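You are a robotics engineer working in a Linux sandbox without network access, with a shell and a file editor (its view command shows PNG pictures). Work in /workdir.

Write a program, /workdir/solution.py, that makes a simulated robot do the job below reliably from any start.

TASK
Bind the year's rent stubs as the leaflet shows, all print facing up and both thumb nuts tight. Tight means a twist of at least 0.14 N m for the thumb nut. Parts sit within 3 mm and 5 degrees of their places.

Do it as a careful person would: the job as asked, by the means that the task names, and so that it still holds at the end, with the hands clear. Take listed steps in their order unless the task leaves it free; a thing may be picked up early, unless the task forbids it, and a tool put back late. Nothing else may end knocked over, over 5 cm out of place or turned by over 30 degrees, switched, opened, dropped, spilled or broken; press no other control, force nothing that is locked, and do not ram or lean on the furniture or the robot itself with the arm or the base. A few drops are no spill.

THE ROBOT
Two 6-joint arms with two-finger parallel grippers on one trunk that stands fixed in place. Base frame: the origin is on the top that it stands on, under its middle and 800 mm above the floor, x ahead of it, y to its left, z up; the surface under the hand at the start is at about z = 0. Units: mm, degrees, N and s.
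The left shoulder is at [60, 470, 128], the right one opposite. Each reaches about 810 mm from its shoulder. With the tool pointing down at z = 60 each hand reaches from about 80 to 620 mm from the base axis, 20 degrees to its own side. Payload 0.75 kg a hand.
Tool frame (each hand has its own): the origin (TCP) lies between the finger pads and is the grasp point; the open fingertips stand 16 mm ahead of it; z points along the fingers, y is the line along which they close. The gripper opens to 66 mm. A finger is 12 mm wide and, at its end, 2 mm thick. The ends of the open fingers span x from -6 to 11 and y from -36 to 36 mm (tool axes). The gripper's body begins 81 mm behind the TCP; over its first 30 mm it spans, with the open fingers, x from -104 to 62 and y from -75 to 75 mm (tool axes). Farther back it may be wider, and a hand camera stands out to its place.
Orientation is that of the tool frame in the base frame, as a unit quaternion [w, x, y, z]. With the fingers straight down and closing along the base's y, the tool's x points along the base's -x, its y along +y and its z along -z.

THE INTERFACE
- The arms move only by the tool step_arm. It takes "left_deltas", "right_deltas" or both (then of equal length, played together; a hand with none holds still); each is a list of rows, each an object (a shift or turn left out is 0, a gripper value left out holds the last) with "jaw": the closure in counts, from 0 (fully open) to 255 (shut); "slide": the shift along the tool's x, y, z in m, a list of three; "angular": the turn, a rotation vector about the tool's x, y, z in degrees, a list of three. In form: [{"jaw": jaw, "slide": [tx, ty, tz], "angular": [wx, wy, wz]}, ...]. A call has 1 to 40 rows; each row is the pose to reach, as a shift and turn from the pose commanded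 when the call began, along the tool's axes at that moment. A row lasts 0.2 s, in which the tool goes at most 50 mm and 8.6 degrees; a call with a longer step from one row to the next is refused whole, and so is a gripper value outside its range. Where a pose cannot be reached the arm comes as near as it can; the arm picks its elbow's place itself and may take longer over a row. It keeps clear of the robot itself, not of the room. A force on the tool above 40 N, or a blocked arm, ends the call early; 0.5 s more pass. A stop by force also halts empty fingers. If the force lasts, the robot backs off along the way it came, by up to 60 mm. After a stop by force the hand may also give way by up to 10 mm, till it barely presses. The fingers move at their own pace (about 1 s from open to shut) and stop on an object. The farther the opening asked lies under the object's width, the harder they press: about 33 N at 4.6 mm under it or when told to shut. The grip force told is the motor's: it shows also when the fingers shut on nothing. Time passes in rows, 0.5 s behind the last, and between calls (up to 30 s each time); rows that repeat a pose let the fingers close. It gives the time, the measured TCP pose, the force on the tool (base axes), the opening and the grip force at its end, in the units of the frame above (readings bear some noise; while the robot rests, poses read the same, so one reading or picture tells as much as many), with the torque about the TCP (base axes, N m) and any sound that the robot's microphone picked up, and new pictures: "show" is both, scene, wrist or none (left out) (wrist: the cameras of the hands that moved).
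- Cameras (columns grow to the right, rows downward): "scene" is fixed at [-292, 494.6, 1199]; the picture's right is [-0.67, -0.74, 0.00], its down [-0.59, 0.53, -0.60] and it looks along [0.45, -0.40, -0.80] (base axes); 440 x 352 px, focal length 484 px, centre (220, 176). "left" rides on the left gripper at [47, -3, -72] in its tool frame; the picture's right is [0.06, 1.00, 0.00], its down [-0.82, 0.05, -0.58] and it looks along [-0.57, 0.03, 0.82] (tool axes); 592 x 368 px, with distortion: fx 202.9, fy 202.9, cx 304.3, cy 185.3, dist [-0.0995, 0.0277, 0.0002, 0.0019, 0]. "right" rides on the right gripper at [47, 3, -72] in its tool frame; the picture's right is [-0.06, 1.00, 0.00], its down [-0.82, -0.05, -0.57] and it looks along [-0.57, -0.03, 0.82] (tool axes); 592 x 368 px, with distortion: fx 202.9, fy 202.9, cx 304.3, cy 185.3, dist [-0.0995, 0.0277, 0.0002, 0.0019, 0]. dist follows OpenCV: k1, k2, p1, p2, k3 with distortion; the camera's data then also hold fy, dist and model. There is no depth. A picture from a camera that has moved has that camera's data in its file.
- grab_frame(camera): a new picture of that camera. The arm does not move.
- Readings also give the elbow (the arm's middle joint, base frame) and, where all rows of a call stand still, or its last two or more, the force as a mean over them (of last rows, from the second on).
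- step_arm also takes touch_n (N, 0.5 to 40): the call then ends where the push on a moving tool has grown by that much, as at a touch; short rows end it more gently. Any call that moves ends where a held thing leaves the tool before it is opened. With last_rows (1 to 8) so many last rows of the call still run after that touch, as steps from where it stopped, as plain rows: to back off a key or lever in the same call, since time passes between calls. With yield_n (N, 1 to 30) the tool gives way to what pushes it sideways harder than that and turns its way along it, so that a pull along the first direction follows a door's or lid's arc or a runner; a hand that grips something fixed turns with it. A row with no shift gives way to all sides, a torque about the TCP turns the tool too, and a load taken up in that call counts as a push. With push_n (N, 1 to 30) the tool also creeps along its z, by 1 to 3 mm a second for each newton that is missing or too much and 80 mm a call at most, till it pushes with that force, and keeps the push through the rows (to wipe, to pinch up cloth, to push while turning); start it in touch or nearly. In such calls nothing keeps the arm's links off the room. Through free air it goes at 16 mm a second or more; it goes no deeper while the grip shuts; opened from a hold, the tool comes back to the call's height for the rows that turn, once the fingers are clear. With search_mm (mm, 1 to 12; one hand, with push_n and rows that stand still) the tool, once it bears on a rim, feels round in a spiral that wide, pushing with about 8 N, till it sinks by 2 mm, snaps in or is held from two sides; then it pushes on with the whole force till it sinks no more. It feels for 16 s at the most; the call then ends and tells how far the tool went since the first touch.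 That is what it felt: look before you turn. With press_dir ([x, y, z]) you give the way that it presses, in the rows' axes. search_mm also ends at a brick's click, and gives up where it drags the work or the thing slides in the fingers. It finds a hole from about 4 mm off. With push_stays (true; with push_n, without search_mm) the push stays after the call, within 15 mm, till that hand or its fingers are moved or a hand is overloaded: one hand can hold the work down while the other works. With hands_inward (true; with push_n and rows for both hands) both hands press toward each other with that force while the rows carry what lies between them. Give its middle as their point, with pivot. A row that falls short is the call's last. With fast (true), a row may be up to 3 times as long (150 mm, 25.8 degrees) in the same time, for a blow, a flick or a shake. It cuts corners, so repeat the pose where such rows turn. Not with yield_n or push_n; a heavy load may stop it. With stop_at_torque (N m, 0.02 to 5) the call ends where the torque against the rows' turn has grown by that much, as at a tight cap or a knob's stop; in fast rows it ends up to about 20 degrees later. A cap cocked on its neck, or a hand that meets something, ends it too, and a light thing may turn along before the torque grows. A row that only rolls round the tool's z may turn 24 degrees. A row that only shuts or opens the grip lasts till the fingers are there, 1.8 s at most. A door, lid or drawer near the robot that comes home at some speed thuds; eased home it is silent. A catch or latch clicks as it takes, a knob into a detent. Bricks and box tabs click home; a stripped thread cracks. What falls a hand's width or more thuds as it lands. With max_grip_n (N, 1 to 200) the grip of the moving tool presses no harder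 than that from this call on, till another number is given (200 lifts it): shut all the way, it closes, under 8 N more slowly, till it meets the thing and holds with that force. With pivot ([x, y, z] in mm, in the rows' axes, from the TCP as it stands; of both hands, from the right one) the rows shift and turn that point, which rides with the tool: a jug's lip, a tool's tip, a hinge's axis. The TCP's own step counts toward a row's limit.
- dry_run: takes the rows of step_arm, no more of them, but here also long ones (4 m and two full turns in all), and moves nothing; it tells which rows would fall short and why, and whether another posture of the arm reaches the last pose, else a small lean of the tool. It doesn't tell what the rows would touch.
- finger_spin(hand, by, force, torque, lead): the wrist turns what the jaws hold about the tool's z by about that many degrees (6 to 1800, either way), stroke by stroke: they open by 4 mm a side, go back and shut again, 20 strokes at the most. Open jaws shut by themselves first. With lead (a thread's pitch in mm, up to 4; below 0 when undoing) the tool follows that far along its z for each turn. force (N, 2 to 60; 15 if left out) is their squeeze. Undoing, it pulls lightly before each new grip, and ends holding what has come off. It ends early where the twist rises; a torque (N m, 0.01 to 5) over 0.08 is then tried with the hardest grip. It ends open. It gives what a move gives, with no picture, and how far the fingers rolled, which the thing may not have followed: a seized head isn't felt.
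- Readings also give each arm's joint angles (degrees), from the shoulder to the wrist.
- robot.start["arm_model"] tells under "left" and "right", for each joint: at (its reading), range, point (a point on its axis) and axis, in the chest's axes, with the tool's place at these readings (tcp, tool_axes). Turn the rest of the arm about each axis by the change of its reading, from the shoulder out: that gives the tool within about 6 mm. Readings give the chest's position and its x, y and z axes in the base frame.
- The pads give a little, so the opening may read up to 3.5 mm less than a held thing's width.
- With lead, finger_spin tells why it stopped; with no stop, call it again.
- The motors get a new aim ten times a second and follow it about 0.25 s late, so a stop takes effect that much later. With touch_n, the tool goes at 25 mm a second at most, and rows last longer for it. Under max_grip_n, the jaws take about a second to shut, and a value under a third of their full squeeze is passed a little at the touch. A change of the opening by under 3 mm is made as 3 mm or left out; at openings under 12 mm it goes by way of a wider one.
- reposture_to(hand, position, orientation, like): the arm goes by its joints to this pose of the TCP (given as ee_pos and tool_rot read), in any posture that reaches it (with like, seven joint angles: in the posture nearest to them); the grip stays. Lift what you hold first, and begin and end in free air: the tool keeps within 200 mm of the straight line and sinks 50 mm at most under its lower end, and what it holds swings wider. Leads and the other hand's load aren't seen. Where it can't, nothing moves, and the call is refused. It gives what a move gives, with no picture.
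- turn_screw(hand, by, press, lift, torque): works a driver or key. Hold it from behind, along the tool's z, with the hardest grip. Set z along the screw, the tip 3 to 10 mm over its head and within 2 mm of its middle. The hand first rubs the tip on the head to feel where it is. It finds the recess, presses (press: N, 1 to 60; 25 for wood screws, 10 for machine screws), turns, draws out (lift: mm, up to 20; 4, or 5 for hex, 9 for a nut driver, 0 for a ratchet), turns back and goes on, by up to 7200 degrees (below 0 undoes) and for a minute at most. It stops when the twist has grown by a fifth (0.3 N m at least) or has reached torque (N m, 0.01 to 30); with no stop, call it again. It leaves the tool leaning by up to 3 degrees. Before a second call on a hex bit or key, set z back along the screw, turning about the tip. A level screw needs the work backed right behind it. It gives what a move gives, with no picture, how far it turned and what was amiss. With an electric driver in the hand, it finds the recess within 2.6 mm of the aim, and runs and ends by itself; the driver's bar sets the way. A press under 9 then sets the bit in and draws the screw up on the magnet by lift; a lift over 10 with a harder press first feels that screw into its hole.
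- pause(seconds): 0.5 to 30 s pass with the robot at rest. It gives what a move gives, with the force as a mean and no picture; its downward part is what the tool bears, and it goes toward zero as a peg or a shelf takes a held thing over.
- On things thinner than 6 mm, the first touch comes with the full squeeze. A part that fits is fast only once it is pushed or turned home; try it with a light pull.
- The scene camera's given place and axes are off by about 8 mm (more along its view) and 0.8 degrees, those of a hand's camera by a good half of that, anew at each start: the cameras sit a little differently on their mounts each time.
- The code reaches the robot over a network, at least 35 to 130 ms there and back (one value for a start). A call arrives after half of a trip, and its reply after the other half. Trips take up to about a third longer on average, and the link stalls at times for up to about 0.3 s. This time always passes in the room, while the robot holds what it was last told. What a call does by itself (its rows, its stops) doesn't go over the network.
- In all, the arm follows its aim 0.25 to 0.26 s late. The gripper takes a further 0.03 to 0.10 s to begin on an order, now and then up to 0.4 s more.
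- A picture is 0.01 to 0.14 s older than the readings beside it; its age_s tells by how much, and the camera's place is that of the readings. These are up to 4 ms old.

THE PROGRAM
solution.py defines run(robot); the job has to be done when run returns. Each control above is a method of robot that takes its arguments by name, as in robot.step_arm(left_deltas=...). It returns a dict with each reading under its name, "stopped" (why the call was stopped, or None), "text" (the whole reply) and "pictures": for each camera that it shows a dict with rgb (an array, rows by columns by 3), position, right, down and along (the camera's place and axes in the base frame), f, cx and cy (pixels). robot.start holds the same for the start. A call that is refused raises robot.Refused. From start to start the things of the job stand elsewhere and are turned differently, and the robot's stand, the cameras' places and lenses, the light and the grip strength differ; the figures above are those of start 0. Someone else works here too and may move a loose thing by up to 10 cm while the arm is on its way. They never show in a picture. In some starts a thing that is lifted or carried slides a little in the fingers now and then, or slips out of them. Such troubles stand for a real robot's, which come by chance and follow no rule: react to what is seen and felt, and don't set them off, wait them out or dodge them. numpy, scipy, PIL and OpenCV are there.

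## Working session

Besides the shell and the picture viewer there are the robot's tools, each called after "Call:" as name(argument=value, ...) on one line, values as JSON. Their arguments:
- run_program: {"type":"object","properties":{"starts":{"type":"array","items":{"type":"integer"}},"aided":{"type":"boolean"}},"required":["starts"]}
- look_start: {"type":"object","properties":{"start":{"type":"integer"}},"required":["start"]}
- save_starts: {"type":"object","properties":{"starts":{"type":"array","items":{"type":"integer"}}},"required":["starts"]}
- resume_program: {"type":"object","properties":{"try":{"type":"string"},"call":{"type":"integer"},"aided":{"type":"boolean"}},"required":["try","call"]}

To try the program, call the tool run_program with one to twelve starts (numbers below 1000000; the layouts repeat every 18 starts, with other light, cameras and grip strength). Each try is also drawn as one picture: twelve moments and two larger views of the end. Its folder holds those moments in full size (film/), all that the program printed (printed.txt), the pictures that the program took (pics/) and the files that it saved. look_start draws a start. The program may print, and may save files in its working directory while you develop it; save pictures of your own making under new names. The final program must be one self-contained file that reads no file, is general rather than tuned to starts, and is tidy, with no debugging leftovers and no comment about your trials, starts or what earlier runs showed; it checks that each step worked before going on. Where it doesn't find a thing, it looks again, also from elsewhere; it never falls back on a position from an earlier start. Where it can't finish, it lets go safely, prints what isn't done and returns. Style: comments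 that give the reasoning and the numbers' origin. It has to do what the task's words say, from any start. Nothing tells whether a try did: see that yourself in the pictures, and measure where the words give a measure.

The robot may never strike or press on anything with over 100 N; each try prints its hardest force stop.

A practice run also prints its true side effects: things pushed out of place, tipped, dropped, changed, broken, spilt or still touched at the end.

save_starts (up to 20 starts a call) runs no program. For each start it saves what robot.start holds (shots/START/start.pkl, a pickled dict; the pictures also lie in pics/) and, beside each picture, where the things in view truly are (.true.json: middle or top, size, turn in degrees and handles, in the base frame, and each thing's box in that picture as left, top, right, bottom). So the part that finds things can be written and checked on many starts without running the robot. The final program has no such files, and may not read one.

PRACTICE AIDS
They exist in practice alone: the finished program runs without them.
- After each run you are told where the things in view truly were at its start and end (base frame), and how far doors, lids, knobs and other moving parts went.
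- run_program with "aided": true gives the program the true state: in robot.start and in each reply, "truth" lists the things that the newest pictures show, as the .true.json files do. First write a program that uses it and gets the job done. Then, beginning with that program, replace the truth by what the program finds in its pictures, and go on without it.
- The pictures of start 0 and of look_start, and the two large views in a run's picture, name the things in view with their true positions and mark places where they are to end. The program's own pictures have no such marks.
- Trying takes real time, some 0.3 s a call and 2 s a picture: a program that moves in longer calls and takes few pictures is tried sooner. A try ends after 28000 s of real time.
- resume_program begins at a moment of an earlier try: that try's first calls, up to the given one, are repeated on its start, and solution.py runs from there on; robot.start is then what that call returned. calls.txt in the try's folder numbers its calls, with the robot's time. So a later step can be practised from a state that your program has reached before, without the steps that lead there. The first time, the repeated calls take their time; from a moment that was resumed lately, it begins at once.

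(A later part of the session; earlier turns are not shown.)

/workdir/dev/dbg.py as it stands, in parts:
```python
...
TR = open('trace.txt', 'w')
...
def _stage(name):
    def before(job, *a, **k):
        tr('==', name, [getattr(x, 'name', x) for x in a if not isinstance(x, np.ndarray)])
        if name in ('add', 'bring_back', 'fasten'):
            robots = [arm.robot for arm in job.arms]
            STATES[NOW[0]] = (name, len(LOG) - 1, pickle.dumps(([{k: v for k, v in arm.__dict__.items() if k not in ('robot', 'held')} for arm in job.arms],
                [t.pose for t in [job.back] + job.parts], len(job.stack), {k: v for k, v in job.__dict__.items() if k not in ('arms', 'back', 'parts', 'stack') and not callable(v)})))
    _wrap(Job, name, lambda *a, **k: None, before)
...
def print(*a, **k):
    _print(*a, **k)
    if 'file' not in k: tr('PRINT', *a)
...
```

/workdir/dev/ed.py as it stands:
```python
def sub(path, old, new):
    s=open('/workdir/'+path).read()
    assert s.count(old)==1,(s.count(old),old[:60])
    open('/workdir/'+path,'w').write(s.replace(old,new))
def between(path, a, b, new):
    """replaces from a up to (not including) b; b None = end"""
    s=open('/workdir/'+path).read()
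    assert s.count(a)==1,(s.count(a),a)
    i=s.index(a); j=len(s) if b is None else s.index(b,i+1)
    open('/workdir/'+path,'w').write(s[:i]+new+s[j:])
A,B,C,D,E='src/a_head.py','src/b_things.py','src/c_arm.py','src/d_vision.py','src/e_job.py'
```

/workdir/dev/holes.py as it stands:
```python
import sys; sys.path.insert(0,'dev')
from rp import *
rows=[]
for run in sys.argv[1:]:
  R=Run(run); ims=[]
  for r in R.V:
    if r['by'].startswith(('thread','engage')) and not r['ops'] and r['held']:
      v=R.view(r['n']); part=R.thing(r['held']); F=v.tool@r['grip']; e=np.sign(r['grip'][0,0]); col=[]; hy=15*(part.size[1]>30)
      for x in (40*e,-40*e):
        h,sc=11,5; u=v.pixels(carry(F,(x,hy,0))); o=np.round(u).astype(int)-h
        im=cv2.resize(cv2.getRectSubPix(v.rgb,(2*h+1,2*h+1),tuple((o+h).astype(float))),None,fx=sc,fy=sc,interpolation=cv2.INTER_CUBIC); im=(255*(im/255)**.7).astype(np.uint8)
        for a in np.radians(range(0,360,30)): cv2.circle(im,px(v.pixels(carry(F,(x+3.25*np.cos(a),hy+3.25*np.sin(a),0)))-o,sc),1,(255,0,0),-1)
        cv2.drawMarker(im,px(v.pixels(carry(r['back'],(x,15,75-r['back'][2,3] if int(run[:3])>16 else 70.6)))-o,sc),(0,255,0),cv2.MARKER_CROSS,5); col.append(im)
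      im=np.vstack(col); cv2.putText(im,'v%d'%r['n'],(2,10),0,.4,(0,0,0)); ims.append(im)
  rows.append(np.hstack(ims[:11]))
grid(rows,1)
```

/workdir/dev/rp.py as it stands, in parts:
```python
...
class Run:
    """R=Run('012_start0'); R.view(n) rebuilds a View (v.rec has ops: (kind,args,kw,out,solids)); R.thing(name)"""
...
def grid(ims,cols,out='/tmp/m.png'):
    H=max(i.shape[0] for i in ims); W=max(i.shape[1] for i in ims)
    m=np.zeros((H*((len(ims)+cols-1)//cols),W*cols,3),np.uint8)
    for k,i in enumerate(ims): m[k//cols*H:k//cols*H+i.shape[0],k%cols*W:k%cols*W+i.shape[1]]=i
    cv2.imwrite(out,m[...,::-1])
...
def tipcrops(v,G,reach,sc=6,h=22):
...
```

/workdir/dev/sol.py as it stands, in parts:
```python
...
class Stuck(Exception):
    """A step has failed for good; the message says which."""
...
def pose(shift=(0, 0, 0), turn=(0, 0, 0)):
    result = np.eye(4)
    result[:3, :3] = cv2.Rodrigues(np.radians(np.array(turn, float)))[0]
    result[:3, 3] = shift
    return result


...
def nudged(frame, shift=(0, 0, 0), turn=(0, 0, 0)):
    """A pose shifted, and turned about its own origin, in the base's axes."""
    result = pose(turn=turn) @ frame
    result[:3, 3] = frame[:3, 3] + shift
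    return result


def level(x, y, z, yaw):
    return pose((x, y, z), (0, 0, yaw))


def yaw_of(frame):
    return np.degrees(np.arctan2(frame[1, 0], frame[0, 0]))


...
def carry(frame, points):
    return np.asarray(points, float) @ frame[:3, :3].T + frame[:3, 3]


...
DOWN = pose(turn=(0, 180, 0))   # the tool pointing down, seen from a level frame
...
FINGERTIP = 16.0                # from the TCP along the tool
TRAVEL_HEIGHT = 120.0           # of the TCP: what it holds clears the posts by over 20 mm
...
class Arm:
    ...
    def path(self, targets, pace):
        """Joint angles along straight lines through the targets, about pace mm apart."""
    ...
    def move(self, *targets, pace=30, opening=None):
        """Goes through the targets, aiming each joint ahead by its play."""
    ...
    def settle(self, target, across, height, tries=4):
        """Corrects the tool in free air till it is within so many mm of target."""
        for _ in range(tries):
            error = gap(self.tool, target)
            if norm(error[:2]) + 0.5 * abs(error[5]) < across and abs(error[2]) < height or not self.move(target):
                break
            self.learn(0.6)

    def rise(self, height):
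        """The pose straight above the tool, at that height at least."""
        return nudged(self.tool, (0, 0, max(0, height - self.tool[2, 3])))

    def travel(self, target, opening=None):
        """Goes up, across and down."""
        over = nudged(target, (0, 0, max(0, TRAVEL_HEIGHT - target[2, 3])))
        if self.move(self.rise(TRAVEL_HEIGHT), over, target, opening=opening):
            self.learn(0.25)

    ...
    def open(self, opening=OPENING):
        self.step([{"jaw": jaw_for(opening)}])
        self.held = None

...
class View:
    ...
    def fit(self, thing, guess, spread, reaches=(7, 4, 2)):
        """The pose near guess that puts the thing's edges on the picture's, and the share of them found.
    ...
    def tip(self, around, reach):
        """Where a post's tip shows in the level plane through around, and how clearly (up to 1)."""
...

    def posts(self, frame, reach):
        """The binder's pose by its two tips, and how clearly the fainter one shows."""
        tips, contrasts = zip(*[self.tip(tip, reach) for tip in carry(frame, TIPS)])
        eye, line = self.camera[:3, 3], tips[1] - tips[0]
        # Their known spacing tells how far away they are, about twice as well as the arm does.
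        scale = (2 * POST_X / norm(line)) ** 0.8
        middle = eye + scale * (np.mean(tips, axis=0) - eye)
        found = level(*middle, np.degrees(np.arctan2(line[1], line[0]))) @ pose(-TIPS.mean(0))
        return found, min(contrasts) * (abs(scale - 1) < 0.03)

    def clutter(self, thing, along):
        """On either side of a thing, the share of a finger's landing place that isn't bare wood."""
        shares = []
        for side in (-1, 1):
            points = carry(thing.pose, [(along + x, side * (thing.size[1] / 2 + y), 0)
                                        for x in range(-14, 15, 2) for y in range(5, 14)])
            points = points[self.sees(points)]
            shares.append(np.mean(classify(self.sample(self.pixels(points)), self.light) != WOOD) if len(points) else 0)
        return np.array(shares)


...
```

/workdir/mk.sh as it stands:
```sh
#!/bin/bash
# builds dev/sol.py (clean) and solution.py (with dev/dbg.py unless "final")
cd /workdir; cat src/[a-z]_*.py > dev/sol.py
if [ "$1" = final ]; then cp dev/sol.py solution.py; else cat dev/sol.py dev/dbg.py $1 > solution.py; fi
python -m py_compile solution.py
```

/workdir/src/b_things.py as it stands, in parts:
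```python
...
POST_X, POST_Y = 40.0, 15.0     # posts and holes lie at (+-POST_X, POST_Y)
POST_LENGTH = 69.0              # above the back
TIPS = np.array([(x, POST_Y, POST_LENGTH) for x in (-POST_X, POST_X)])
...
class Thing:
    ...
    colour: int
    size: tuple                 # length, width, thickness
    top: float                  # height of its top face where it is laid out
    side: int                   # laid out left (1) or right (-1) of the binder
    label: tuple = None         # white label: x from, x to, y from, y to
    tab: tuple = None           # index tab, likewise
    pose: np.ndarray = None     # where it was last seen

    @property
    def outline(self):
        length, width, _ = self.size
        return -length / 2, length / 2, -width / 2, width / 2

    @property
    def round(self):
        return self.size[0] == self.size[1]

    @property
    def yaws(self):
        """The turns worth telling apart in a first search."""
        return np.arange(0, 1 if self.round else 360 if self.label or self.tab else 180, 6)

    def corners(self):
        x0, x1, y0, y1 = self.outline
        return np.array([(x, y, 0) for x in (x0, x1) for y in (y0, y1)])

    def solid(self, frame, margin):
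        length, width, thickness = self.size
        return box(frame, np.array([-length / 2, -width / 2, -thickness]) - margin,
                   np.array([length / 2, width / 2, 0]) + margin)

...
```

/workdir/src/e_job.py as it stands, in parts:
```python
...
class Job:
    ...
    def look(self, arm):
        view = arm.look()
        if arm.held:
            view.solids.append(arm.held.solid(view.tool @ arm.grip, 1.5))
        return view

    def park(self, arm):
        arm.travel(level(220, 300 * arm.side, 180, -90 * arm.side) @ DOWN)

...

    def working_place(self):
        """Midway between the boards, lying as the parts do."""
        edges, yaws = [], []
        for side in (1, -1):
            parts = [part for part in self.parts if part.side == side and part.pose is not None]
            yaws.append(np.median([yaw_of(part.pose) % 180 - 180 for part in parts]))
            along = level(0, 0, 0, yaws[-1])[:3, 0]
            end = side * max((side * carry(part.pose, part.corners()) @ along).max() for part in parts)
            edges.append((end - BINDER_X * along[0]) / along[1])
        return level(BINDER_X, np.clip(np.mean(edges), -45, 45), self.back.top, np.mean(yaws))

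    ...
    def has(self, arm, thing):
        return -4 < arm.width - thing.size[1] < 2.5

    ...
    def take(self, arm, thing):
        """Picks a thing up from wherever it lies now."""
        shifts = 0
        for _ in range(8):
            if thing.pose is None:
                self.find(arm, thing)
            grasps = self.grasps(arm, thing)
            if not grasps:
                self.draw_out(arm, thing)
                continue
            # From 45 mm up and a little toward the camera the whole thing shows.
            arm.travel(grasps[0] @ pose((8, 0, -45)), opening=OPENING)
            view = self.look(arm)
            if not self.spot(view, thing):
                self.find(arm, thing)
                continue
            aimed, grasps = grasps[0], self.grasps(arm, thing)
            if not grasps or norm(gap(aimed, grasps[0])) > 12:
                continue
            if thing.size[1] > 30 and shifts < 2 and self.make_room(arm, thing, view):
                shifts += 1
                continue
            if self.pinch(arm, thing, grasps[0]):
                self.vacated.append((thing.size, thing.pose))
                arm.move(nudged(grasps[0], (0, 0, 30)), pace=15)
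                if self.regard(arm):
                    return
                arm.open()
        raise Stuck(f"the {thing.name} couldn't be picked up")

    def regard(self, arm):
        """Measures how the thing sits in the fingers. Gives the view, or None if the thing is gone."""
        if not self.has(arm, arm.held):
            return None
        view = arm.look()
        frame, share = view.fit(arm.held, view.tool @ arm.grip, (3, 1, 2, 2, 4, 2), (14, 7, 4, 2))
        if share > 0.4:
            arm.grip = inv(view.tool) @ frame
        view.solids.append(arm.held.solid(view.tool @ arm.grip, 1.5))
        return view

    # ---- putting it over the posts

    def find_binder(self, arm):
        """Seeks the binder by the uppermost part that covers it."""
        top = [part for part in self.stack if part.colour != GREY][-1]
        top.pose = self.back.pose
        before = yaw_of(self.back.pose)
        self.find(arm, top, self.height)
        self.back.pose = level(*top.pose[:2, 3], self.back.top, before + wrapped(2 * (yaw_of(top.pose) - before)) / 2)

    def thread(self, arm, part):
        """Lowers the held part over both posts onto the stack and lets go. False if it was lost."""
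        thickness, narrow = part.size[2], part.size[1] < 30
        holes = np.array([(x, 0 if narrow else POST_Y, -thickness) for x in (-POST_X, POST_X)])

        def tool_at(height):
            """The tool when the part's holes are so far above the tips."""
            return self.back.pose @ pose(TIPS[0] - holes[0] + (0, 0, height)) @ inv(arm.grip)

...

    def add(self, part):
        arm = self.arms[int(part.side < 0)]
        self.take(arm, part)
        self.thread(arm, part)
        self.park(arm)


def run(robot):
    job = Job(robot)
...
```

View /tmp/m.png

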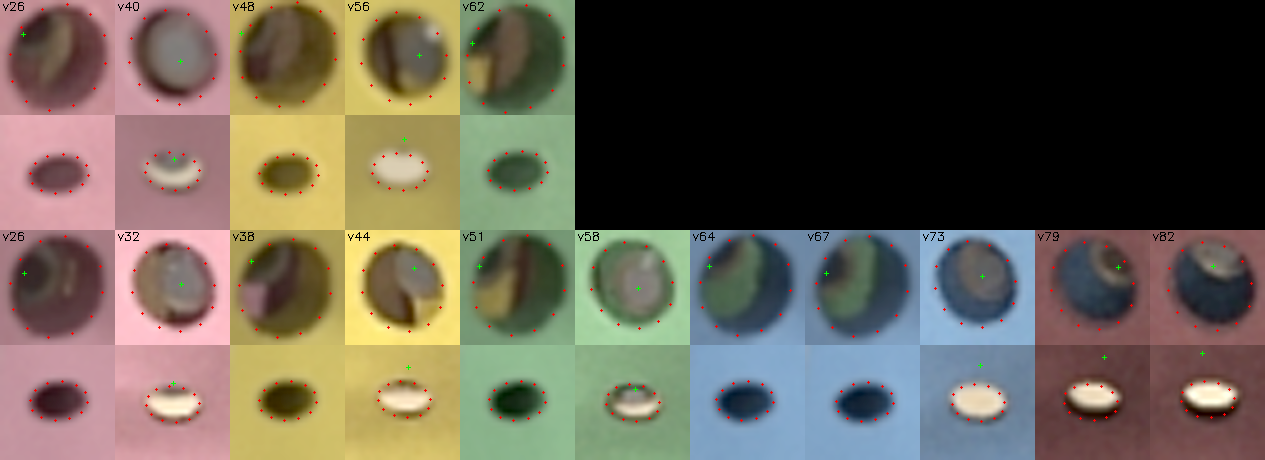

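```bash
cd /workdir && python - <<'EOF'
import sys; sys.path.insert(0,'dev')
from ed import *
between(D,'    def posts(self, frame, reach):','    def clutter','''    def posts(self, frame, reach):
        """The binder's pose by its two tips, and how clearly the fainter one shows."""
        tips, contrasts = zip(*[self.tip(tip, reach) for tip in carry(frame, TIPS)])
        # The farther tip is seen at a slant that blurs where it ends, so it only gives the direction.
        near, line = norm(tips - self.camera[:3, 3], axis=1).argmin(), tips[1] - tips[0]
        found = level(*tips[near], np.degrees(np.arctan2(line[1], line[0]))) @ pose(-TIPS[near])
        return found, min(contrasts) * (-7 < norm(line) - 2 * POST_X < 3)

''')
between(E,'    def regard','    # ---- putting it over','''    def regard(self, arm):
        """Measures how the thing sits in the fingers. Gives the view, or None if it isn't held properly."""
        if not self.has(arm, arm.held):
            return None
        view = arm.look()
        # A wide search would rather take the edge of a like colour behind, so a narrow one vies with it.
        frame, share = max((view.fit(arm.held, view.tool @ arm.grip, (3, 1, 2, 2, 4, 2), reaches)
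                            for reaches in ((3, 2), (14, 7, 4, 2))), key=lambda fit: fit[1])
        if share > 0.4:
            arm.grip = inv(view.tool) @ frame
        view.solids.append(arm.held.solid(view.tool @ arm.grip, 1.5))
        return view

    def put_back(self, arm):
        """Lays what the fingers still hold where it was taken from."""
        if arm.width > 1:
            grasp = arm.held.pose @ inv(arm.grip)
            arm.travel(nudged(grasp, (0, 0, 25)))
            arm.move(nudged(grasp, (0, 0, 2)), pace=8)
        arm.open()

''')
between(E,'    def thread(self','    def work','''    def over_tips(self, arm, height):
        """The tool when the held part's holes are so far above the posts' tips."""
        return self.back.pose @ pose(TIPS[0] - arm.held.holes[0] + (0, 0, height)) @ inv(arm.grip)

    def lookout(self, arm):
        """The tool when its part is swung aside about the post under the camera: both tips show then."""
        end, (_, y, z) = np.sign(arm.grip[0, 0]), arm.held.holes[0]
        swung = self.back.pose @ level(end * POST_X, POST_Y, POST_LENGTH + 20, end * 58)
        return swung @ pose((-52 * end, -y - 39, -z)) @ inv(arm.grip)

    def engage(self, arm):
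        """Lowers the holes onto the tips in two short steps, since a miss pushes the part out of the grip."""
        arm.move(self.over_tips(arm, 14), self.over_tips(arm, 5), pace=20)
        arm.settle(self.over_tips(arm, 4), 0.9, 2)
        arm.look()
        for depth in (4, 8):
            arm.move(self.over_tips(arm, -depth), pace=2)
            view = self.regard(arm)
            if view is None:
                return False
            sunk = POST_LENGTH - carry(inv(self.back.pose) @ view.tool @ arm.grip, arm.held.holes)[:, 2].max()
            print(arm.held.name, round(sunk, 1), file=TR)
            if sunk > 4:
                return True
            if sunk < 0.7:
                break
        arm.move(self.over_tips(arm, 8), pace=4)
        return False

    def thread(self, arm, part):
        """Puts the held part over both posts onto the stack. False if it has to be taken anew."""
        for _ in range(8):
            arm.travel(self.lookout(arm))
            view = self.regard(arm)
            if view is None:
                break
            frame, contrast = view.posts(self.back.pose, 9)
            if contrast < 0.12:
                self.find_binder(arm)
                continue
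            self.back.pose = level(*frame[:2, 3], self.back.top, yaw_of(frame))
            if self.engage(arm):
                # Where the fingertips stand out below a card, it is let go just before they touch.
                below = max(0, FINGERTIP - arm.grip[2, 3] - part.size[2])
                arm.move(self.over_tips(arm, self.height - self.back.top - POST_LENGTH + below + 1.5), pace=6)
                arm.open()
                self.stack.append(part)
                arm.move(arm.rise(TRAVEL_HEIGHT), pace=20)
                arm.look()
                return True
        self.put_back(arm)
        return False

''')
between(E,'    def add(self','\n\ndef run','''    def add(self, part):
        arm = self.arms[int(part.side < 0)]
        for _ in range(4):
            self.take(arm, part)
            if self.thread(arm, part):
                return self.park(arm)
        raise Stuck(f"the {part.name} wouldn't go over the posts")
''')
sub(E,"                if self.regard(arm):\n                    return\n                arm.open()","                if self.regard(arm):\n                    return\n                self.put_back(arm)")
sub(B,"    def corners(self):",'''    @property
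    def holes(self):
        """Their lower ends. The bar has them on its middle line."""
        return np.array([(x, POST_Y * (self.size[1] > 2 * POST_Y), -self.size[2]) for x in (-POST_X, POST_X)])

    def corners(self):''')
EOF
cat > dev/x1.py <<'E'
_work = Job.work
def work(self):
    _work(self); self.fasten()
def fasten(self):
    arm = self.arms[0]
    for x, y, z in ((0, 15, 110), (0, -25, 110), (0, -65, 110), (80, 15, 110), (80, -45, 110)):
        arm.travel(self.back.pose @ level(x, y, z, 0) @ DOWN); arm.look()
    self.park(arm)
Job.work = work; Job.fasten = fasten; _stage('fasten')
E
./mk.sh dev/x1.py
```

```text
(no output)
```

Call:
run_program(starts=[0,4,9,13])

```text
start 0: the program crashed; ended at 383 s after 242 calls; force stops 0; side effects: none; picture: runs/017_start0/film.png
truly, at the start (base frame, mm): binder back middle [264.0, -3.0, 37.0], turned -99.0 degrees; stub block middle [391.0, 313.0, 14.0], turned -89.0 degrees; divider middle [358.0, -339.0, 16.0], turned -96.0 degrees; stub block middle [309.0, 176.0, 14.0], turned -89.0 degrees; divider middle [290.0, -195.0, 16.0], turned -96.0 degrees; stub block middle [392.0, 177.0, 14.0], turned -89.0 degrees; divider middle [373.0, -204.0, 16.0], turned -96.0 degrees; stub block middle [308.0, 312.0, 14.0], turned -89.0 degrees; divider middle [276.0, -330.0, 16.0], turned -96.0 degrees; binder cover middle [208.0, -181.0, 17.0], turned -96.0 degrees; clamp bar middle [225.0, 312.0, 17.0], turned -89.0 degrees; thumb nut middle [223.0, 225.0, 15.0], turned 172.0 degrees; thumb nut middle [226.0, 157.0, 15.0], turned -89.0 degrees; divider board middle [283.0, -260.0, 8.0], turned -96.0 degrees; stub board middle [308.0, 242.0, 8.0], turned -89.0 degrees; binder leaflet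 middle [631.0, -6.0, 268.0], turned -89.0 degrees
truly, at the end (base frame, mm): binder back middle [200.0, -2.0, 37.0], turned -92.0 degrees; stub block middle [199.0, -3.0, 12.0], turned -92.0 degrees; divider middle [200.0, -6.0, 18.0], turned -92.0 degrees; stub block middle [200.0, -1.0, 24.0], turned -92.0 degrees; divider middle [201.0, -7.0, 30.0], turned -93.0 degrees; stub block middle [200.0, -3.0, 37.0], turned -92.0 degrees; divider middle [201.0, -7.0, 43.0], turned -92.0 degrees; stub block middle [200.0, -3.0, 49.0], turned -92.0 degrees; divider middle [200.0, -6.0, 56.0], turned -92.0 degrees; binder cover middle [200.0, -1.0, 58.0], turned -92.0 degrees; clamp bar middle [225.0, 312.0, 17.0], turned -89.0 degrees; thumb nut middle [223.0, 225.0, 15.0], turned 172.0 degrees; thumb nut middle [226.0, 157.0, 15.0], turned -89.0 degrees; divider board middle [283.0, -260.0, 8.0], turned -96.0 degrees; stub board middle [308.0, 242.0, 8.0], turned -89.0 degrees; receipt pad middle [265.0, -571.0, 3.0], turned -86.0 degrees
truly, parts that move: punch waste drawer slides from 0 (shut) to 120 (open) mm: 0 at the start, 0 to 0 on the way, 0 at the end; postage label printer print button slides from 0 (shut) to 2 (open) mm: -0 at the start, -0 to -0 on the way, -0 at the end
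cpu 26
Traceback (most recent call last):
  File "solution.py", line 1097, in run
    _run(spy)
    ~~~~^^^^^
  File "solution.py", line 1005, in run
    job.work()
    ~~~~~~~~^^
  File "solution.py", line 1102, in work
    _work(self); self.fasten()
    ~~~~~^^^^^^
  File "solution.py", line 991, in work
    self.add(part)
    ~~~~~~~~^^^^^^
  File "solution.py", line 1037, in new
    out = old(self, *a, **k); after(out, self, *a, **k); return out
  File "solution.py", line 996, in add
    self.take(arm, part)
    ~~~~~~~~~^^^^^^^^^^^
  File "solution.py", line 1037, in new
    out = old(self, *a, **k); after(out, self, *a, **k); return out
  File "solution.py", line 878, in take
    self.find(arm, thing)
    ~~~~~~~~~^^^^^^^^^^^^
  File "solution.py", line 1037, in new
    out = old(self, *a, **k); after(out, self, *a, **k); return out
  File "solution.py", line 718, in find
    view.solids.append(box(self.back.pose, (-75, -34, -5), (75, 34, POST_TOP)))
                                                                    ^^^^^^^^
NameError: name 'POST_TOP' is not defined

start 4: the program ran to its end; ended at 523 s after 356 calls; force stops 0; side effects: none; picture: runs/017_start4/film.png
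truly, at the start (base frame, mm): binder back middle [268.0, 31.0, 37.0], turned 122.0 degrees; stub block middle [370.0, 341.0, 14.0], turned -87.0 degrees; divider middle [401.0, -276.0, 16.0], turned -81.0 degrees; stub block middle [293.0, 201.0, 14.0], turned -87.0 degrees; divider middle [298.0, -154.0, 16.0], turned -81.0 degrees; stub block middle [376.0, 205.0, 14.0], turned -87.0 degrees; divider middle [380.0, -141.0, 16.0], turned -81.0 degrees; stub block middle [261.0, 387.0, 14.0], turned 84.0 degrees; divider middle [319.0, -289.0, 16.0], turned -81.0 degrees; binder cover middle [215.0, -163.0, 17.0], turned -81.0 degrees; clamp bar middle [204.0, 334.0, 17.0], turned -87.0 degrees; thumb nut middle [208.0, 234.0, 15.0], turned -87.0 degrees; thumb nut middle [211.0, 179.0, 15.0], turned -87.0 degrees; divider board middle [308.0, -219.0, 8.0], turned -81.0 degrees; stub board middle [290.0, 267.0, 8.0], turned -87.0 degrees; binder leaflet middle [618.0, 66.0, 268.0], turned -87.0 degrees
truly, at the end (base frame, mm): binder back middle [211.0, 16.0, 37.0], turned -84.0 degrees; stub block middle [358.0, 344.0, 14.0], turned -87.0 degrees; divider middle [401.0, -276.0, 16.0], turned -81.0 degrees; stub block middle [293.0, 201.0, 14.0], turned -87.0 degrees; divider middle [298.0, -154.0, 16.0], turned -81.0 degrees; stub block middle [376.0, 205.0, 14.0], turned -87.0 degrees; divider middle [380.0, -141.0, 16.0], turned -81.0 degrees; stub block middle [261.0, 387.0, 14.0], turned 84.0 degrees; divider middle [319.0, -289.0, 16.0], turned -81.0 degrees; binder cover middle [215.0, -163.0, 17.0], turned -81.0 degrees; clamp bar middle [204.0, 333.0, 17.0], turned -87.0 degrees; thumb nut middle [208.0, 234.0, 15.0], turned -87.0 degrees; thumb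 nut middle [211.0, 179.0, 15.0], turned -87.0 degrees; stub board middle [290.0, 267.0, 8.0], turned -87.0 degrees; divider board middle [308.0, -219.0, 8.0], turned -81.0 degrees; punch waste drawer middle [516.0, 500.0, 12.0], slid to 0.0 (shut 0.0, open 120.0)
truly, parts that move: postage label printer print button slides from 0 (shut) to 2 (open) mm: -0 at the start, -0 to -0 on the way, -0 at the end; punch waste drawer slides from 0 (shut) to 120 (open) mm: 0 at the start, 0 to 0 on the way, 0 at the end; top left bench drawer slides from 0 (shut) to 450 (open) mm: 0 at the start, 0 to 0 on the way, 0 at the end
the pink stub block wouldn't go over the posts
cpu 28

start 9: the program crashed; ended at 154 s after 77 calls; force stops 0; side effects: none; picture: runs/017_start9/film.png
truly, at the start (base frame, mm): binder back middle [309.0, -13.0, 37.0], turned -34.0 degrees; stub block middle [431.0, 287.0, 14.0], turned -93.0 degrees; divider middle [398.0, -362.0, 16.0], turned -97.0 degrees; stub block middle [339.0, 156.0, 14.0], turned -93.0 degrees; divider middle [332.0, -217.0, 16.0], turned -97.0 degrees; stub block middle [422.0, 151.0, 14.0], turned -93.0 degrees; divider middle [415.0, -227.0, 16.0], turned -97.0 degrees; stub block middle [348.0, 292.0, 14.0], turned -93.0 degrees; divider middle [316.0, -352.0, 16.0], turned -97.0 degrees; binder cover middle [250.0, -203.0, 17.0], turned -97.0 degrees; clamp bar middle [265.0, 297.0, 17.0], turned -93.0 degrees; thumb nut middle [259.0, 197.0, 15.0], turned -93.0 degrees; thumb nut middle [275.0, 128.0, 15.0], turned -120.0 degrees; divider board middle [324.0, -282.0, 8.0], turned -97.0 degrees; stub board middle [343.0, 222.0, 8.0], turned -93.0 degrees; binder leaflet middle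 [621.0, -12.0, 268.0], turned -94.0 degrees
truly, at the end (base frame, mm): binder back middle [206.0, -17.0, 37.0], turned -97.0 degrees; stub block middle [207.0, 118.0, 13.0], turned -134.0 degrees; divider middle [398.0, -362.0, 16.0], turned -97.0 degrees; stub block middle [339.0, 156.0, 14.0], turned -93.0 degrees; divider middle [332.0, -217.0, 16.0], turned -97.0 degrees; stub block middle [422.0, 151.0, 14.0], turned -93.0 degrees; divider middle [415.0, -227.0, 16.0], turned -97.0 degrees; stub block middle [348.0, 292.0, 14.0], turned -93.0 degrees; divider middle [316.0, -352.0, 16.0], turned -97.0 degrees; binder cover middle [250.0, -203.0, 17.0], turned -97.0 degrees; clamp bar middle [265.0, 297.0, 17.0], turned -93.0 degrees; thumb nut middle [259.0, 197.0, 15.0], turned -93.0 degrees; thumb nut middle [275.0, 128.0, 15.0], turned -121.0 degrees; divider board middle [324.0, -282.0, 8.0], turned -97.0 degrees; stub board middle [343.0, 222.0, 8.0], turned -93.0 degrees; receipt pad middle [242.0, -586.0, 3.0], turned -90.0 degrees
truly, parts that move: postage label printer print button slides from 0 (shut) to 2 (open) mm: -0 at the start, -0 to -0 on the way, -0 at the end; punch waste drawer slides from 0 (shut) to 120 (open) mm: 0 at the start, 0 to 0 on the way, 0 at the end; top left bench drawer slides from 0 (shut) to 450 (open) mm: 0 at the start, 0 to 0 on the way, 0 at the end
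cpu 23
Traceback (most recent call last):
  File "solution.py", line 1097, in run
    _run(spy)
    ~~~~^^^^^
  File "solution.py", line 1005, in run
    job.work()
    ~~~~~~~~^^
  File "solution.py", line 1102, in work
    _work(self); self.fasten()
    ~~~~~^^^^^^
  File "solution.py", line 991, in work
    self.add(part)
    ~~~~~~~~^^^^^^
  File "solution.py", line 1037, in new
    out = old(self, *a, **k); after(out, self, *a, **k); return out
  File "solution.py", line 996, in add
    self.take(arm, part)
    ~~~~~~~~~^^^^^^^^^^^
  File "solution.py", line 1037, in new
    out = old(self, *a, **k); after(out, self, *a, **k); return out
  File "solution.py", line 887, in take
    self.find(arm, thing)
    ~~~~~~~~~^^^^^^^^^^^^
  File "solution.py", line 1037, in new
    out = old(self, *a, **k); after(out, self, *a, **k); return out
  File "solution.py", line 718, in find
    view.solids.append(box(self.back.pose, (-75, -34, -5), (75, 34, POST_TOP)))
                                                                    ^^^^^^^^
NameError: name 'POST_TOP' is not defined

start 13: the program ran to its end; ended at 164 s after 93 calls; force stops 0; side effects: binder stubs blue is still touched; picture: runs/017_start13/film.png
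truly, at the start (base frame, mm): binder back middle [251.0, -20.0, 37.0], turned -76.0 degrees; stub block middle [296.0, 315.0, 14.0], turned -82.0 degrees; divider middle [371.0, -332.0, 16.0], turned -86.0 degrees; stub block middle [233.0, 169.0, 14.0], turned -82.0 degrees; divider middle [279.0, -202.0, 16.0], turned -86.0 degrees; stub block middle [316.0, 181.0, 14.0], turned -82.0 degrees; divider middle [361.0, -196.0, 16.0], turned -86.0 degrees; stub block middle [214.0, 303.0, 14.0], turned -82.0 degrees; divider middle [288.0, -338.0, 16.0], turned -86.0 degrees; binder cover middle [196.0, -203.0, 17.0], turned -86.0 degrees; clamp bar middle [132.0, 291.0, 17.0], turned -82.0 degrees; thumb nut middle [163.0, 210.0, 15.0], turned 135.0 degrees; thumb nut middle [154.0, 138.0, 15.0], turned -82.0 degrees; binder leaflet middle [569.0, 57.0, 268.0], turned -89.0 degrees; divider board middle [283.0, -267.0, 8.0], turned -86.0 degrees; stub board middle [224.0, 234.0, 8.0], turned -82.0 degrees
truly, at the end (base frame, mm): binder back middle [201.0, -19.0, 37.0], turned -84.0 degrees; stub block middle [262.0, 311.0, 13.0], turned -82.0 degrees; divider middle [371.0, -332.0, 16.0], turned -86.0 degrees; stub block middle [234.0, 168.0, 13.0], turned -82.0 degrees; divider middle [279.0, -202.0, 16.0], turned -86.0 degrees; stub block middle [316.0, 180.0, 13.0], turned -82.0 degrees; divider middle [361.0, -196.0, 16.0], turned -86.0 degrees; stub block middle [210.0, 303.0, 13.0], turned -81.0 degrees; divider middle [288.0, -338.0, 16.0], turned -86.0 degrees; binder cover middle [196.0, -203.0, 17.0], turned -86.0 degrees; clamp bar middle [132.0, 291.0, 17.0], turned -82.0 degrees; thumb nut middle [163.0, 210.0, 15.0], turned 135.0 degrees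; thumb nut middle [154.0, 138.0, 15.0], turned -82.0 degrees; stub board middle [224.0, 234.0, 7.0], turned -82.0 degrees; divider board middle [283.0, -267.0, 8.0], turned -86.0 degrees; top left bench drawer middle [122.0, 327.0, -148.0], slid to 0.0 (shut 0.0, open 450.0)
truly, parts that move: punch lever turns from 0 (shut) to 60 (open) degrees: -0 at the start, -0 to -0 on the way, -0 at the end; punch waste drawer slides from 0 (shut) to 120 (open) mm: 0 at the start, 0 to 0 on the way, 0 at the end; top left bench drawer slides from 0 (shut) to 450 (open) mm: 0 at the start, 0 to 0 on the way, 0 at the end; postage label printer print button slides from 0 (shut) to 2 (open) mm: -0 at the start, -0 to -0 on the way, -0 at the end
the pink stub block couldn't be picked up
cpu 20
```

```bash
cd /workdir; grep -vE "^ *[0-9]" runs/017_start0/trace.txt | tr '\n' ';'; grep posts runs/017_start0/trace.txt | cut -c13-90; echo ---4;  sed -n '/== thread/,$p' runs/017_start4/trace.txt | grep -v move | head -n 12 | cut -c1-120; echo ---9; tail -n 12 runs/017_start9/trace.txt | cut -c1-250; echo ---13; sed -n '/== add/,$p' runs/017_start13/trace.txt | grep -v search | head -n 32 | cut -c13-130; python -m pyflakes --version
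```

```text
pink stub block 3.7;pink stub block 9.6;pink divider 5.6;yellow stub block 3.3;yellow stub block 7.6;yellow divider 5.0;green stub block 4.2;green divider 4.0;blue stub block 4.0;blue divider 2.5;blue divider 6.6;cover 3.0;cover 7.7;v25 posts d [ 0.35 -1.87 -0.02  0.09 -0.    0.02] 0.52
v32 posts d [-0.73  1.23  0.    0.    0.    0.33] 0.35
v38 posts d [ 1.02 -1.84 -0.    0.    0.   -0.19] 0.53
v45 posts d [-0.71  1.85  0.    0.    0.    0.53] 0.33
v51 posts d [ 1.   -1.33  0.    0.    0.   -0.17] 0.54
v57 posts d [-0.74  0.86 -0.    0.    0.    0.17] 0.38
v63 posts d [ 0.7  -1.21  0.    0.    0.   -0.34] 0.54
v69 posts d [-0.97  1.23  0.    0.    0.    0.33] 0.43
v76 posts d [-0.27  0.26  0.    0.    0.   -0.03] 0.48
---4
  68  127.9 == thread ['left', 'pink stub block']
  70  131.8 v25 fit pink stub block z 103.2 d [-0.01  0.01  0.05  0.08 -0.05  0.02] share 0.93
  70  131.8 v25 fit pink stub block z 103.2 d [-0.01  0.01  0.05  0.08 -0.04  0.01] share 0.93
  70  131.8 v25 posts d [ 0.97  0.35 -0.04  0.05  0.04 -0.12] 0.6
  75  138.0 v27 fit pink stub block z 86.3 d [-0.03 -0.01  0.01 -0.28 -0.15 -0.03] share 0.98
  75  138.0 v27 fit pink stub block z 86.3 d [-0.03 -0.01  0.01 -0.28 -0.15 -0.03] share 0.98
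pink stub block -0.5
  78  142.2 v28 fit pink stub block z 103.6 d [-0.01  0.02  0.06  0.05 -0.12  0.01] share 0.94
  78  142.2 v28 fit pink stub block z 103.6 d [-0.01  0.01  0.06  0.05 -0.12  0.01] share 0.94
  78  142.2 v28 posts d [0.79 0.2  0.   0.   0.   0.06] 0.6
  84  149.2 v30 fit pink stub block z 86.8 d [-0.04 -0.02 -0.01 -0.07 -0.2  -0.03] share 0.98
  84  149.2 v30 fit pink stub block z 86.8 d [-0.04 -0.02 -0.01 -0.08 -0.2  -0.03] share 0.98
---9
  69  135.7 v24 fit pink stub block z 48.2 d [ 0.15 -0.13 -0.24 -0.68 -0.18 -0.21] share 0.99
  69  135.7 == thread ['left', 'pink stub block']
  70  140.1 TEXT step_arm stopped in row 14 (left hand): the held thing left the tool; the commanded pose is now the measured one stopped in row 14 (left hand): the held thing left the tool; the commanded pose is now the measured one
  70  140.1    move l [155.  49. 115.] err [27.28 24.62  4.98 -0.04  0.02  6.39] F [-0.2, 0.7, -0.6] w 9.7 STOPPED
  71  144.1    move l [418. 293.  52.] err [ 1.88 -1.83  2.82 -0.99 -0.21  0.13] F [0.4, -0.8, 2.5] w 0.0 
  72  145.9    move l [418. 293.  29.] err [ 0.08 -4.26  2.92 -1.18  0.05  0.14] F [0.9, -0.1, 2.0] w 0.0 
  73  147.5 == take ['left', 'pink stub block']
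  74  149.7    move l [419. 300.  72.] err [-0.45 -3.75  2.61 -1.27 -0.05 -0.32] F [1.5, -1.4, 2.7] w 66.0 
  75  149.7 v25 search pink stub block [422.27 252.08 -87.39] match 0.07
  75  149.7 == find ['left', 'pink stub block']
  76  154.3    move l [330. 292. 220.] err [ 0.62 -0.2   3.38 -0.97 -0.39  0.05] F [2.1, -0.8, -2.6] w 66.0 
  77  154.3 PRINT cpu 23
---13
== add ['pink stub block']
== take ['left', 'pink stub block']
   move l [300. 325.  72.] err [-1.56  1.15 -1.62  0.31  0.24 -0.29] F [0.6, -0.9, 2.5] w 66.1 
v22 fit pink stub block z 19.9 d [-0.   -0.58  0.9  -0.08 -0.11  0.36] share 1.00
   clutter 0 [0.   0.61]
   clutter -38 [0.   0.69]
   clutter 38 [0. 0.]
   clutter 38 [0. 0.]
   move l [306. 279.  28.] err [-2.45  1.18 -1.56  0.1   0.25  0.48] F [2.0, 0.5, 2.7] w 61.9 
   move l [306. 279.  28.] err [-1.57  0.56 -1.97  0.33  0.6  -0.26] F [-5.8, 3.1, -0.4] w 61.9 
   move l [306. 279.  28.] err [-1.16  1.09 -0.66  0.05 -0.01  0.1 ] F [5.3, -3.3, -1.1] w 61.9 
   shut 51.5
   move l [295. 278.  28.] err [-0.46  0.42  0.34 -0.12  0.    0.27] F [1.3, 0.2, 3.0] w 51.5 
   move l [288. 323.  73.] err [-0.98  1.13 -0.29  0.16  0.06 -0.02] F [0.7, -0.9, 2.3] w 65.5 
v23 fit pink stub block z 19.7 d [-0.1  -0.15 -0.19 -0.08 -0.09 -0.25] share 1.00
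   clutter 0 [0. 0.]
   move l [289. 315.  28.] err [-1.25 -1.26 -0.01 -0.2   0.22  0.17] F [0.1, 0.0, 2.7] w 62.4 
   shut 51.2
TEXT step_arm stopped in row 5 (left hand): the held thing left the tool; the commanded pose is now the measured one s
   move l [289. 315.  58.] err [-0.43  0.12  0.56  0.02 -0.12 -0.04] F [-1.2, 0.0, 0.5] w 9.0 STOPPED
   move l [290. 315.  52.] err [ 3.34 -1.8   2.89 -0.37 -0.76  0.16] F [-0.7, -1.3, 3.5] w 0.0 
   move l [290. 315.  29.] err [ 4.3  -2.11  7.52 -0.49 -0.98  0.15] F [-2.9, 1.5, 18.2] w 0.0 
   move l [288. 323.  73.] err [ 3.39 -1.97  2.23 -0.37 -0.62  0.09] F [-0.4, -1.6, 2.7] w 66.1 
v24 fit pink stub block z 19.7 d [ 1.01  0.54 -0.01  0.06 -0.23  0.38] share 0.92
   move l [265. 320.  73.] err [ 1.92 -1.88  1.71 -0.42 -0.55  0.24] F [1.3, -0.4, 3.4] w 66.1 
v25 fit pink stub block z 19.9 d [ 0.08  0.11  0.14 -0.07 -0.2  -0.04] share 0.90
   clutter 0 [1. 0.]
   clutter -38 [1. 0.]
   clutter 38 [1. 0.]
   clutter -38 [1. 0.]
   move l [261. 350.  28.] err [ 2.27 -1.96  8.61 -0.31 -0.56  0.17] F [-6.1, 4.3, 33.3] w 63.0 
   move l [265. 320.  73.] err [ 1.78 -1.05  1.75 -0.29 -0.52  0.37] F [2.0, 1.5, 3.6] w 66.1 
python3.13: No module named pyflakes
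```

```bash
cd /workdir && sed -n '/== thread/,$p' runs/017_start4/trace.txt | grep -v " fit " | head -n 32 | cut -c13-130; python dev/holes.py 017_start4 017_start0; cp /tmp/m.png /tmp/m2.png;  python - <<'E'
import sys; sys.path.insert(0,'dev')
from rp import *
ims=[]
R=Run('017_start4')
ns=[r['n'] for r in R.V if any(o[0]=='posts' for o in r['ops'])]
for n in ns[:2]:
    v=R.view(n,True); ims+=tipcrops(v,level(*v.rec['back'][:2,3],6,yaw_of(v.rec['back'])),9,sc=6,h=22)
grid([np.hstack(ims),cv2.imread('/tmp/m2.png')[:230,:,::-1],cv2.imread('/tmp/m2.png')[230:,:,::-1]],1)
E
```

```text
== thread ['left', 'pink stub block']
   move l [142.  75. 114.] err [-1.02  3.11 -3.65  0.58  0.13 -0.17] F [-1.6, 4.3, -0.2] w 51.3 
v25 posts d [ 0.97  0.35 -0.04  0.05  0.04 -0.12] 0.6
   move l [205.  22.  99.] err [-0.46  1.21 -0.42  0.04 -0.07  0.11] F [0.3, -1.7, 2.6] w 51.3 
   move l [205.  22.  98.] err [-0.19  0.66 -1.43  0.06 -0.06 -0.03] F [-1.8, 5.1, 0.1] w 51.3 
   move l [205.  22.  90.] err [-0.22  0.29  4.34 -0.08 -0.08 -0.05] F [0.1, 0.6, 7.9] w 51.3 
ock -0.5
   move l [205.  22. 102.] err [ 0.31  0.26 -1.78  0.13  0.21  0.09] F [-1.1, 0.9, -5.0] w 51.3 
   move l [143.  74. 114.] err [ 0.77 -0.01 -2.45  0.14 -0.04 -0.03] F [0.7, -2.1, 1.3] w 51.3 
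v28 posts d [0.79 0.2  0.   0.   0.   0.06] 0.6
   move l [205.  21.  99.] err [ 1.04  0.22  0.96 -0.06 -0.1   0.16] F [0.3, -1.9, 2.9] w 51.3 
   move l [205.  21.  98.] err [ 0.92 -0.23  0.15 -0.04 -0.06  0.24] F [0.8, -1.5, 2.2] w 51.3 
   move l [205.  21.  98.] err [ 0.59  0.29 -0.93  0.05  0.03 -0.1 ] F [4.0, -11.2, 0.1] w 51.3 
   move l [205.  21.  90.] err [ 0.78  0.01  4.77 -0.07 -0.1   0.3 ] F [1.6, -1.8, 12.0] w 51.3 
ock -1.0
   move l [205.  21. 102.] err [-0.02  0.69 -1.36  0.11  0.   -0.14] F [0.5, 0.1, -5.7] w 51.3 
   move l [143.  73. 114.] err [-0.74 -0.23 -0.22  0.2  -0.08 -0.14] F [0.0, -2.4, 2.2] w 51.3 
v31 posts d [ 0.26 -0.   -0.    0.    0.    0.03] 0.59
   move l [205.  21.  98.] err [-0.64 -0.37  0.88 -0.45 -0.13  0.03] F [0.1, -1.7, 1.7] w 51.3 
   move l [205.  21.  89.] err [-0.62 -0.68  4.86 -0.54 -0.12 -0.12] F [0.6, -0.8, 9.2] w 51.3 
ock -1.0
   move l [205.  21. 102.] err [-0.35  0.07 -1.31  0.25 -0.07  0.05] F [0.7, 0.0, -4.8] w 51.3 
   move l [143.  73. 114.] err [-0.58 -0.3  -1.94 -0.   -0.03 -0.2 ] F [1.1, -2.4, 3.4] w 51.3 
v34 posts d [ 0.21 -0.13  0.    0.    0.   -0.14] 0.6
   move l [205.  21.  99.] err [-0.98 -1.41  1.36 -0.39 -0.17  0.25] F [-0.6, -0.7, 1.2] w 51.3 
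   move l [205.  21.  98.] err [-1.2  -1.07  0.8  -0.29 -0.12  0.33] F [-0.3, -2.1, 2.9] w 51.3 
   move l [205.  21.  98.] err [-0.44 -0.03 -0.43  0.12  0.06 -0.3 ] F [-3.9, 9.9, -2.1] w 51.3 
   move l [205.  21.  90.] err [-0.29 -1.    4.8  -0.2   0.   -0.01] F [-0.6, -2.1, 9.8] w 51.3 
ock -1.0
   move l [205.  21. 101.] err [-0.08 -0.23 -1.97  0.27  0.18  0.09] F [-0.6, 1.1, -4.8] w 51.3 
   move l [143.  73. 113.] err [ 0.85 -0.88 -1.34  0.17 -0.09  0.28] F [0.7, -1.3, 2.6] w 51.3 
v37 posts d [-0.27 -0.04  0.    0.    0.   -0.1 ] 0.59
```

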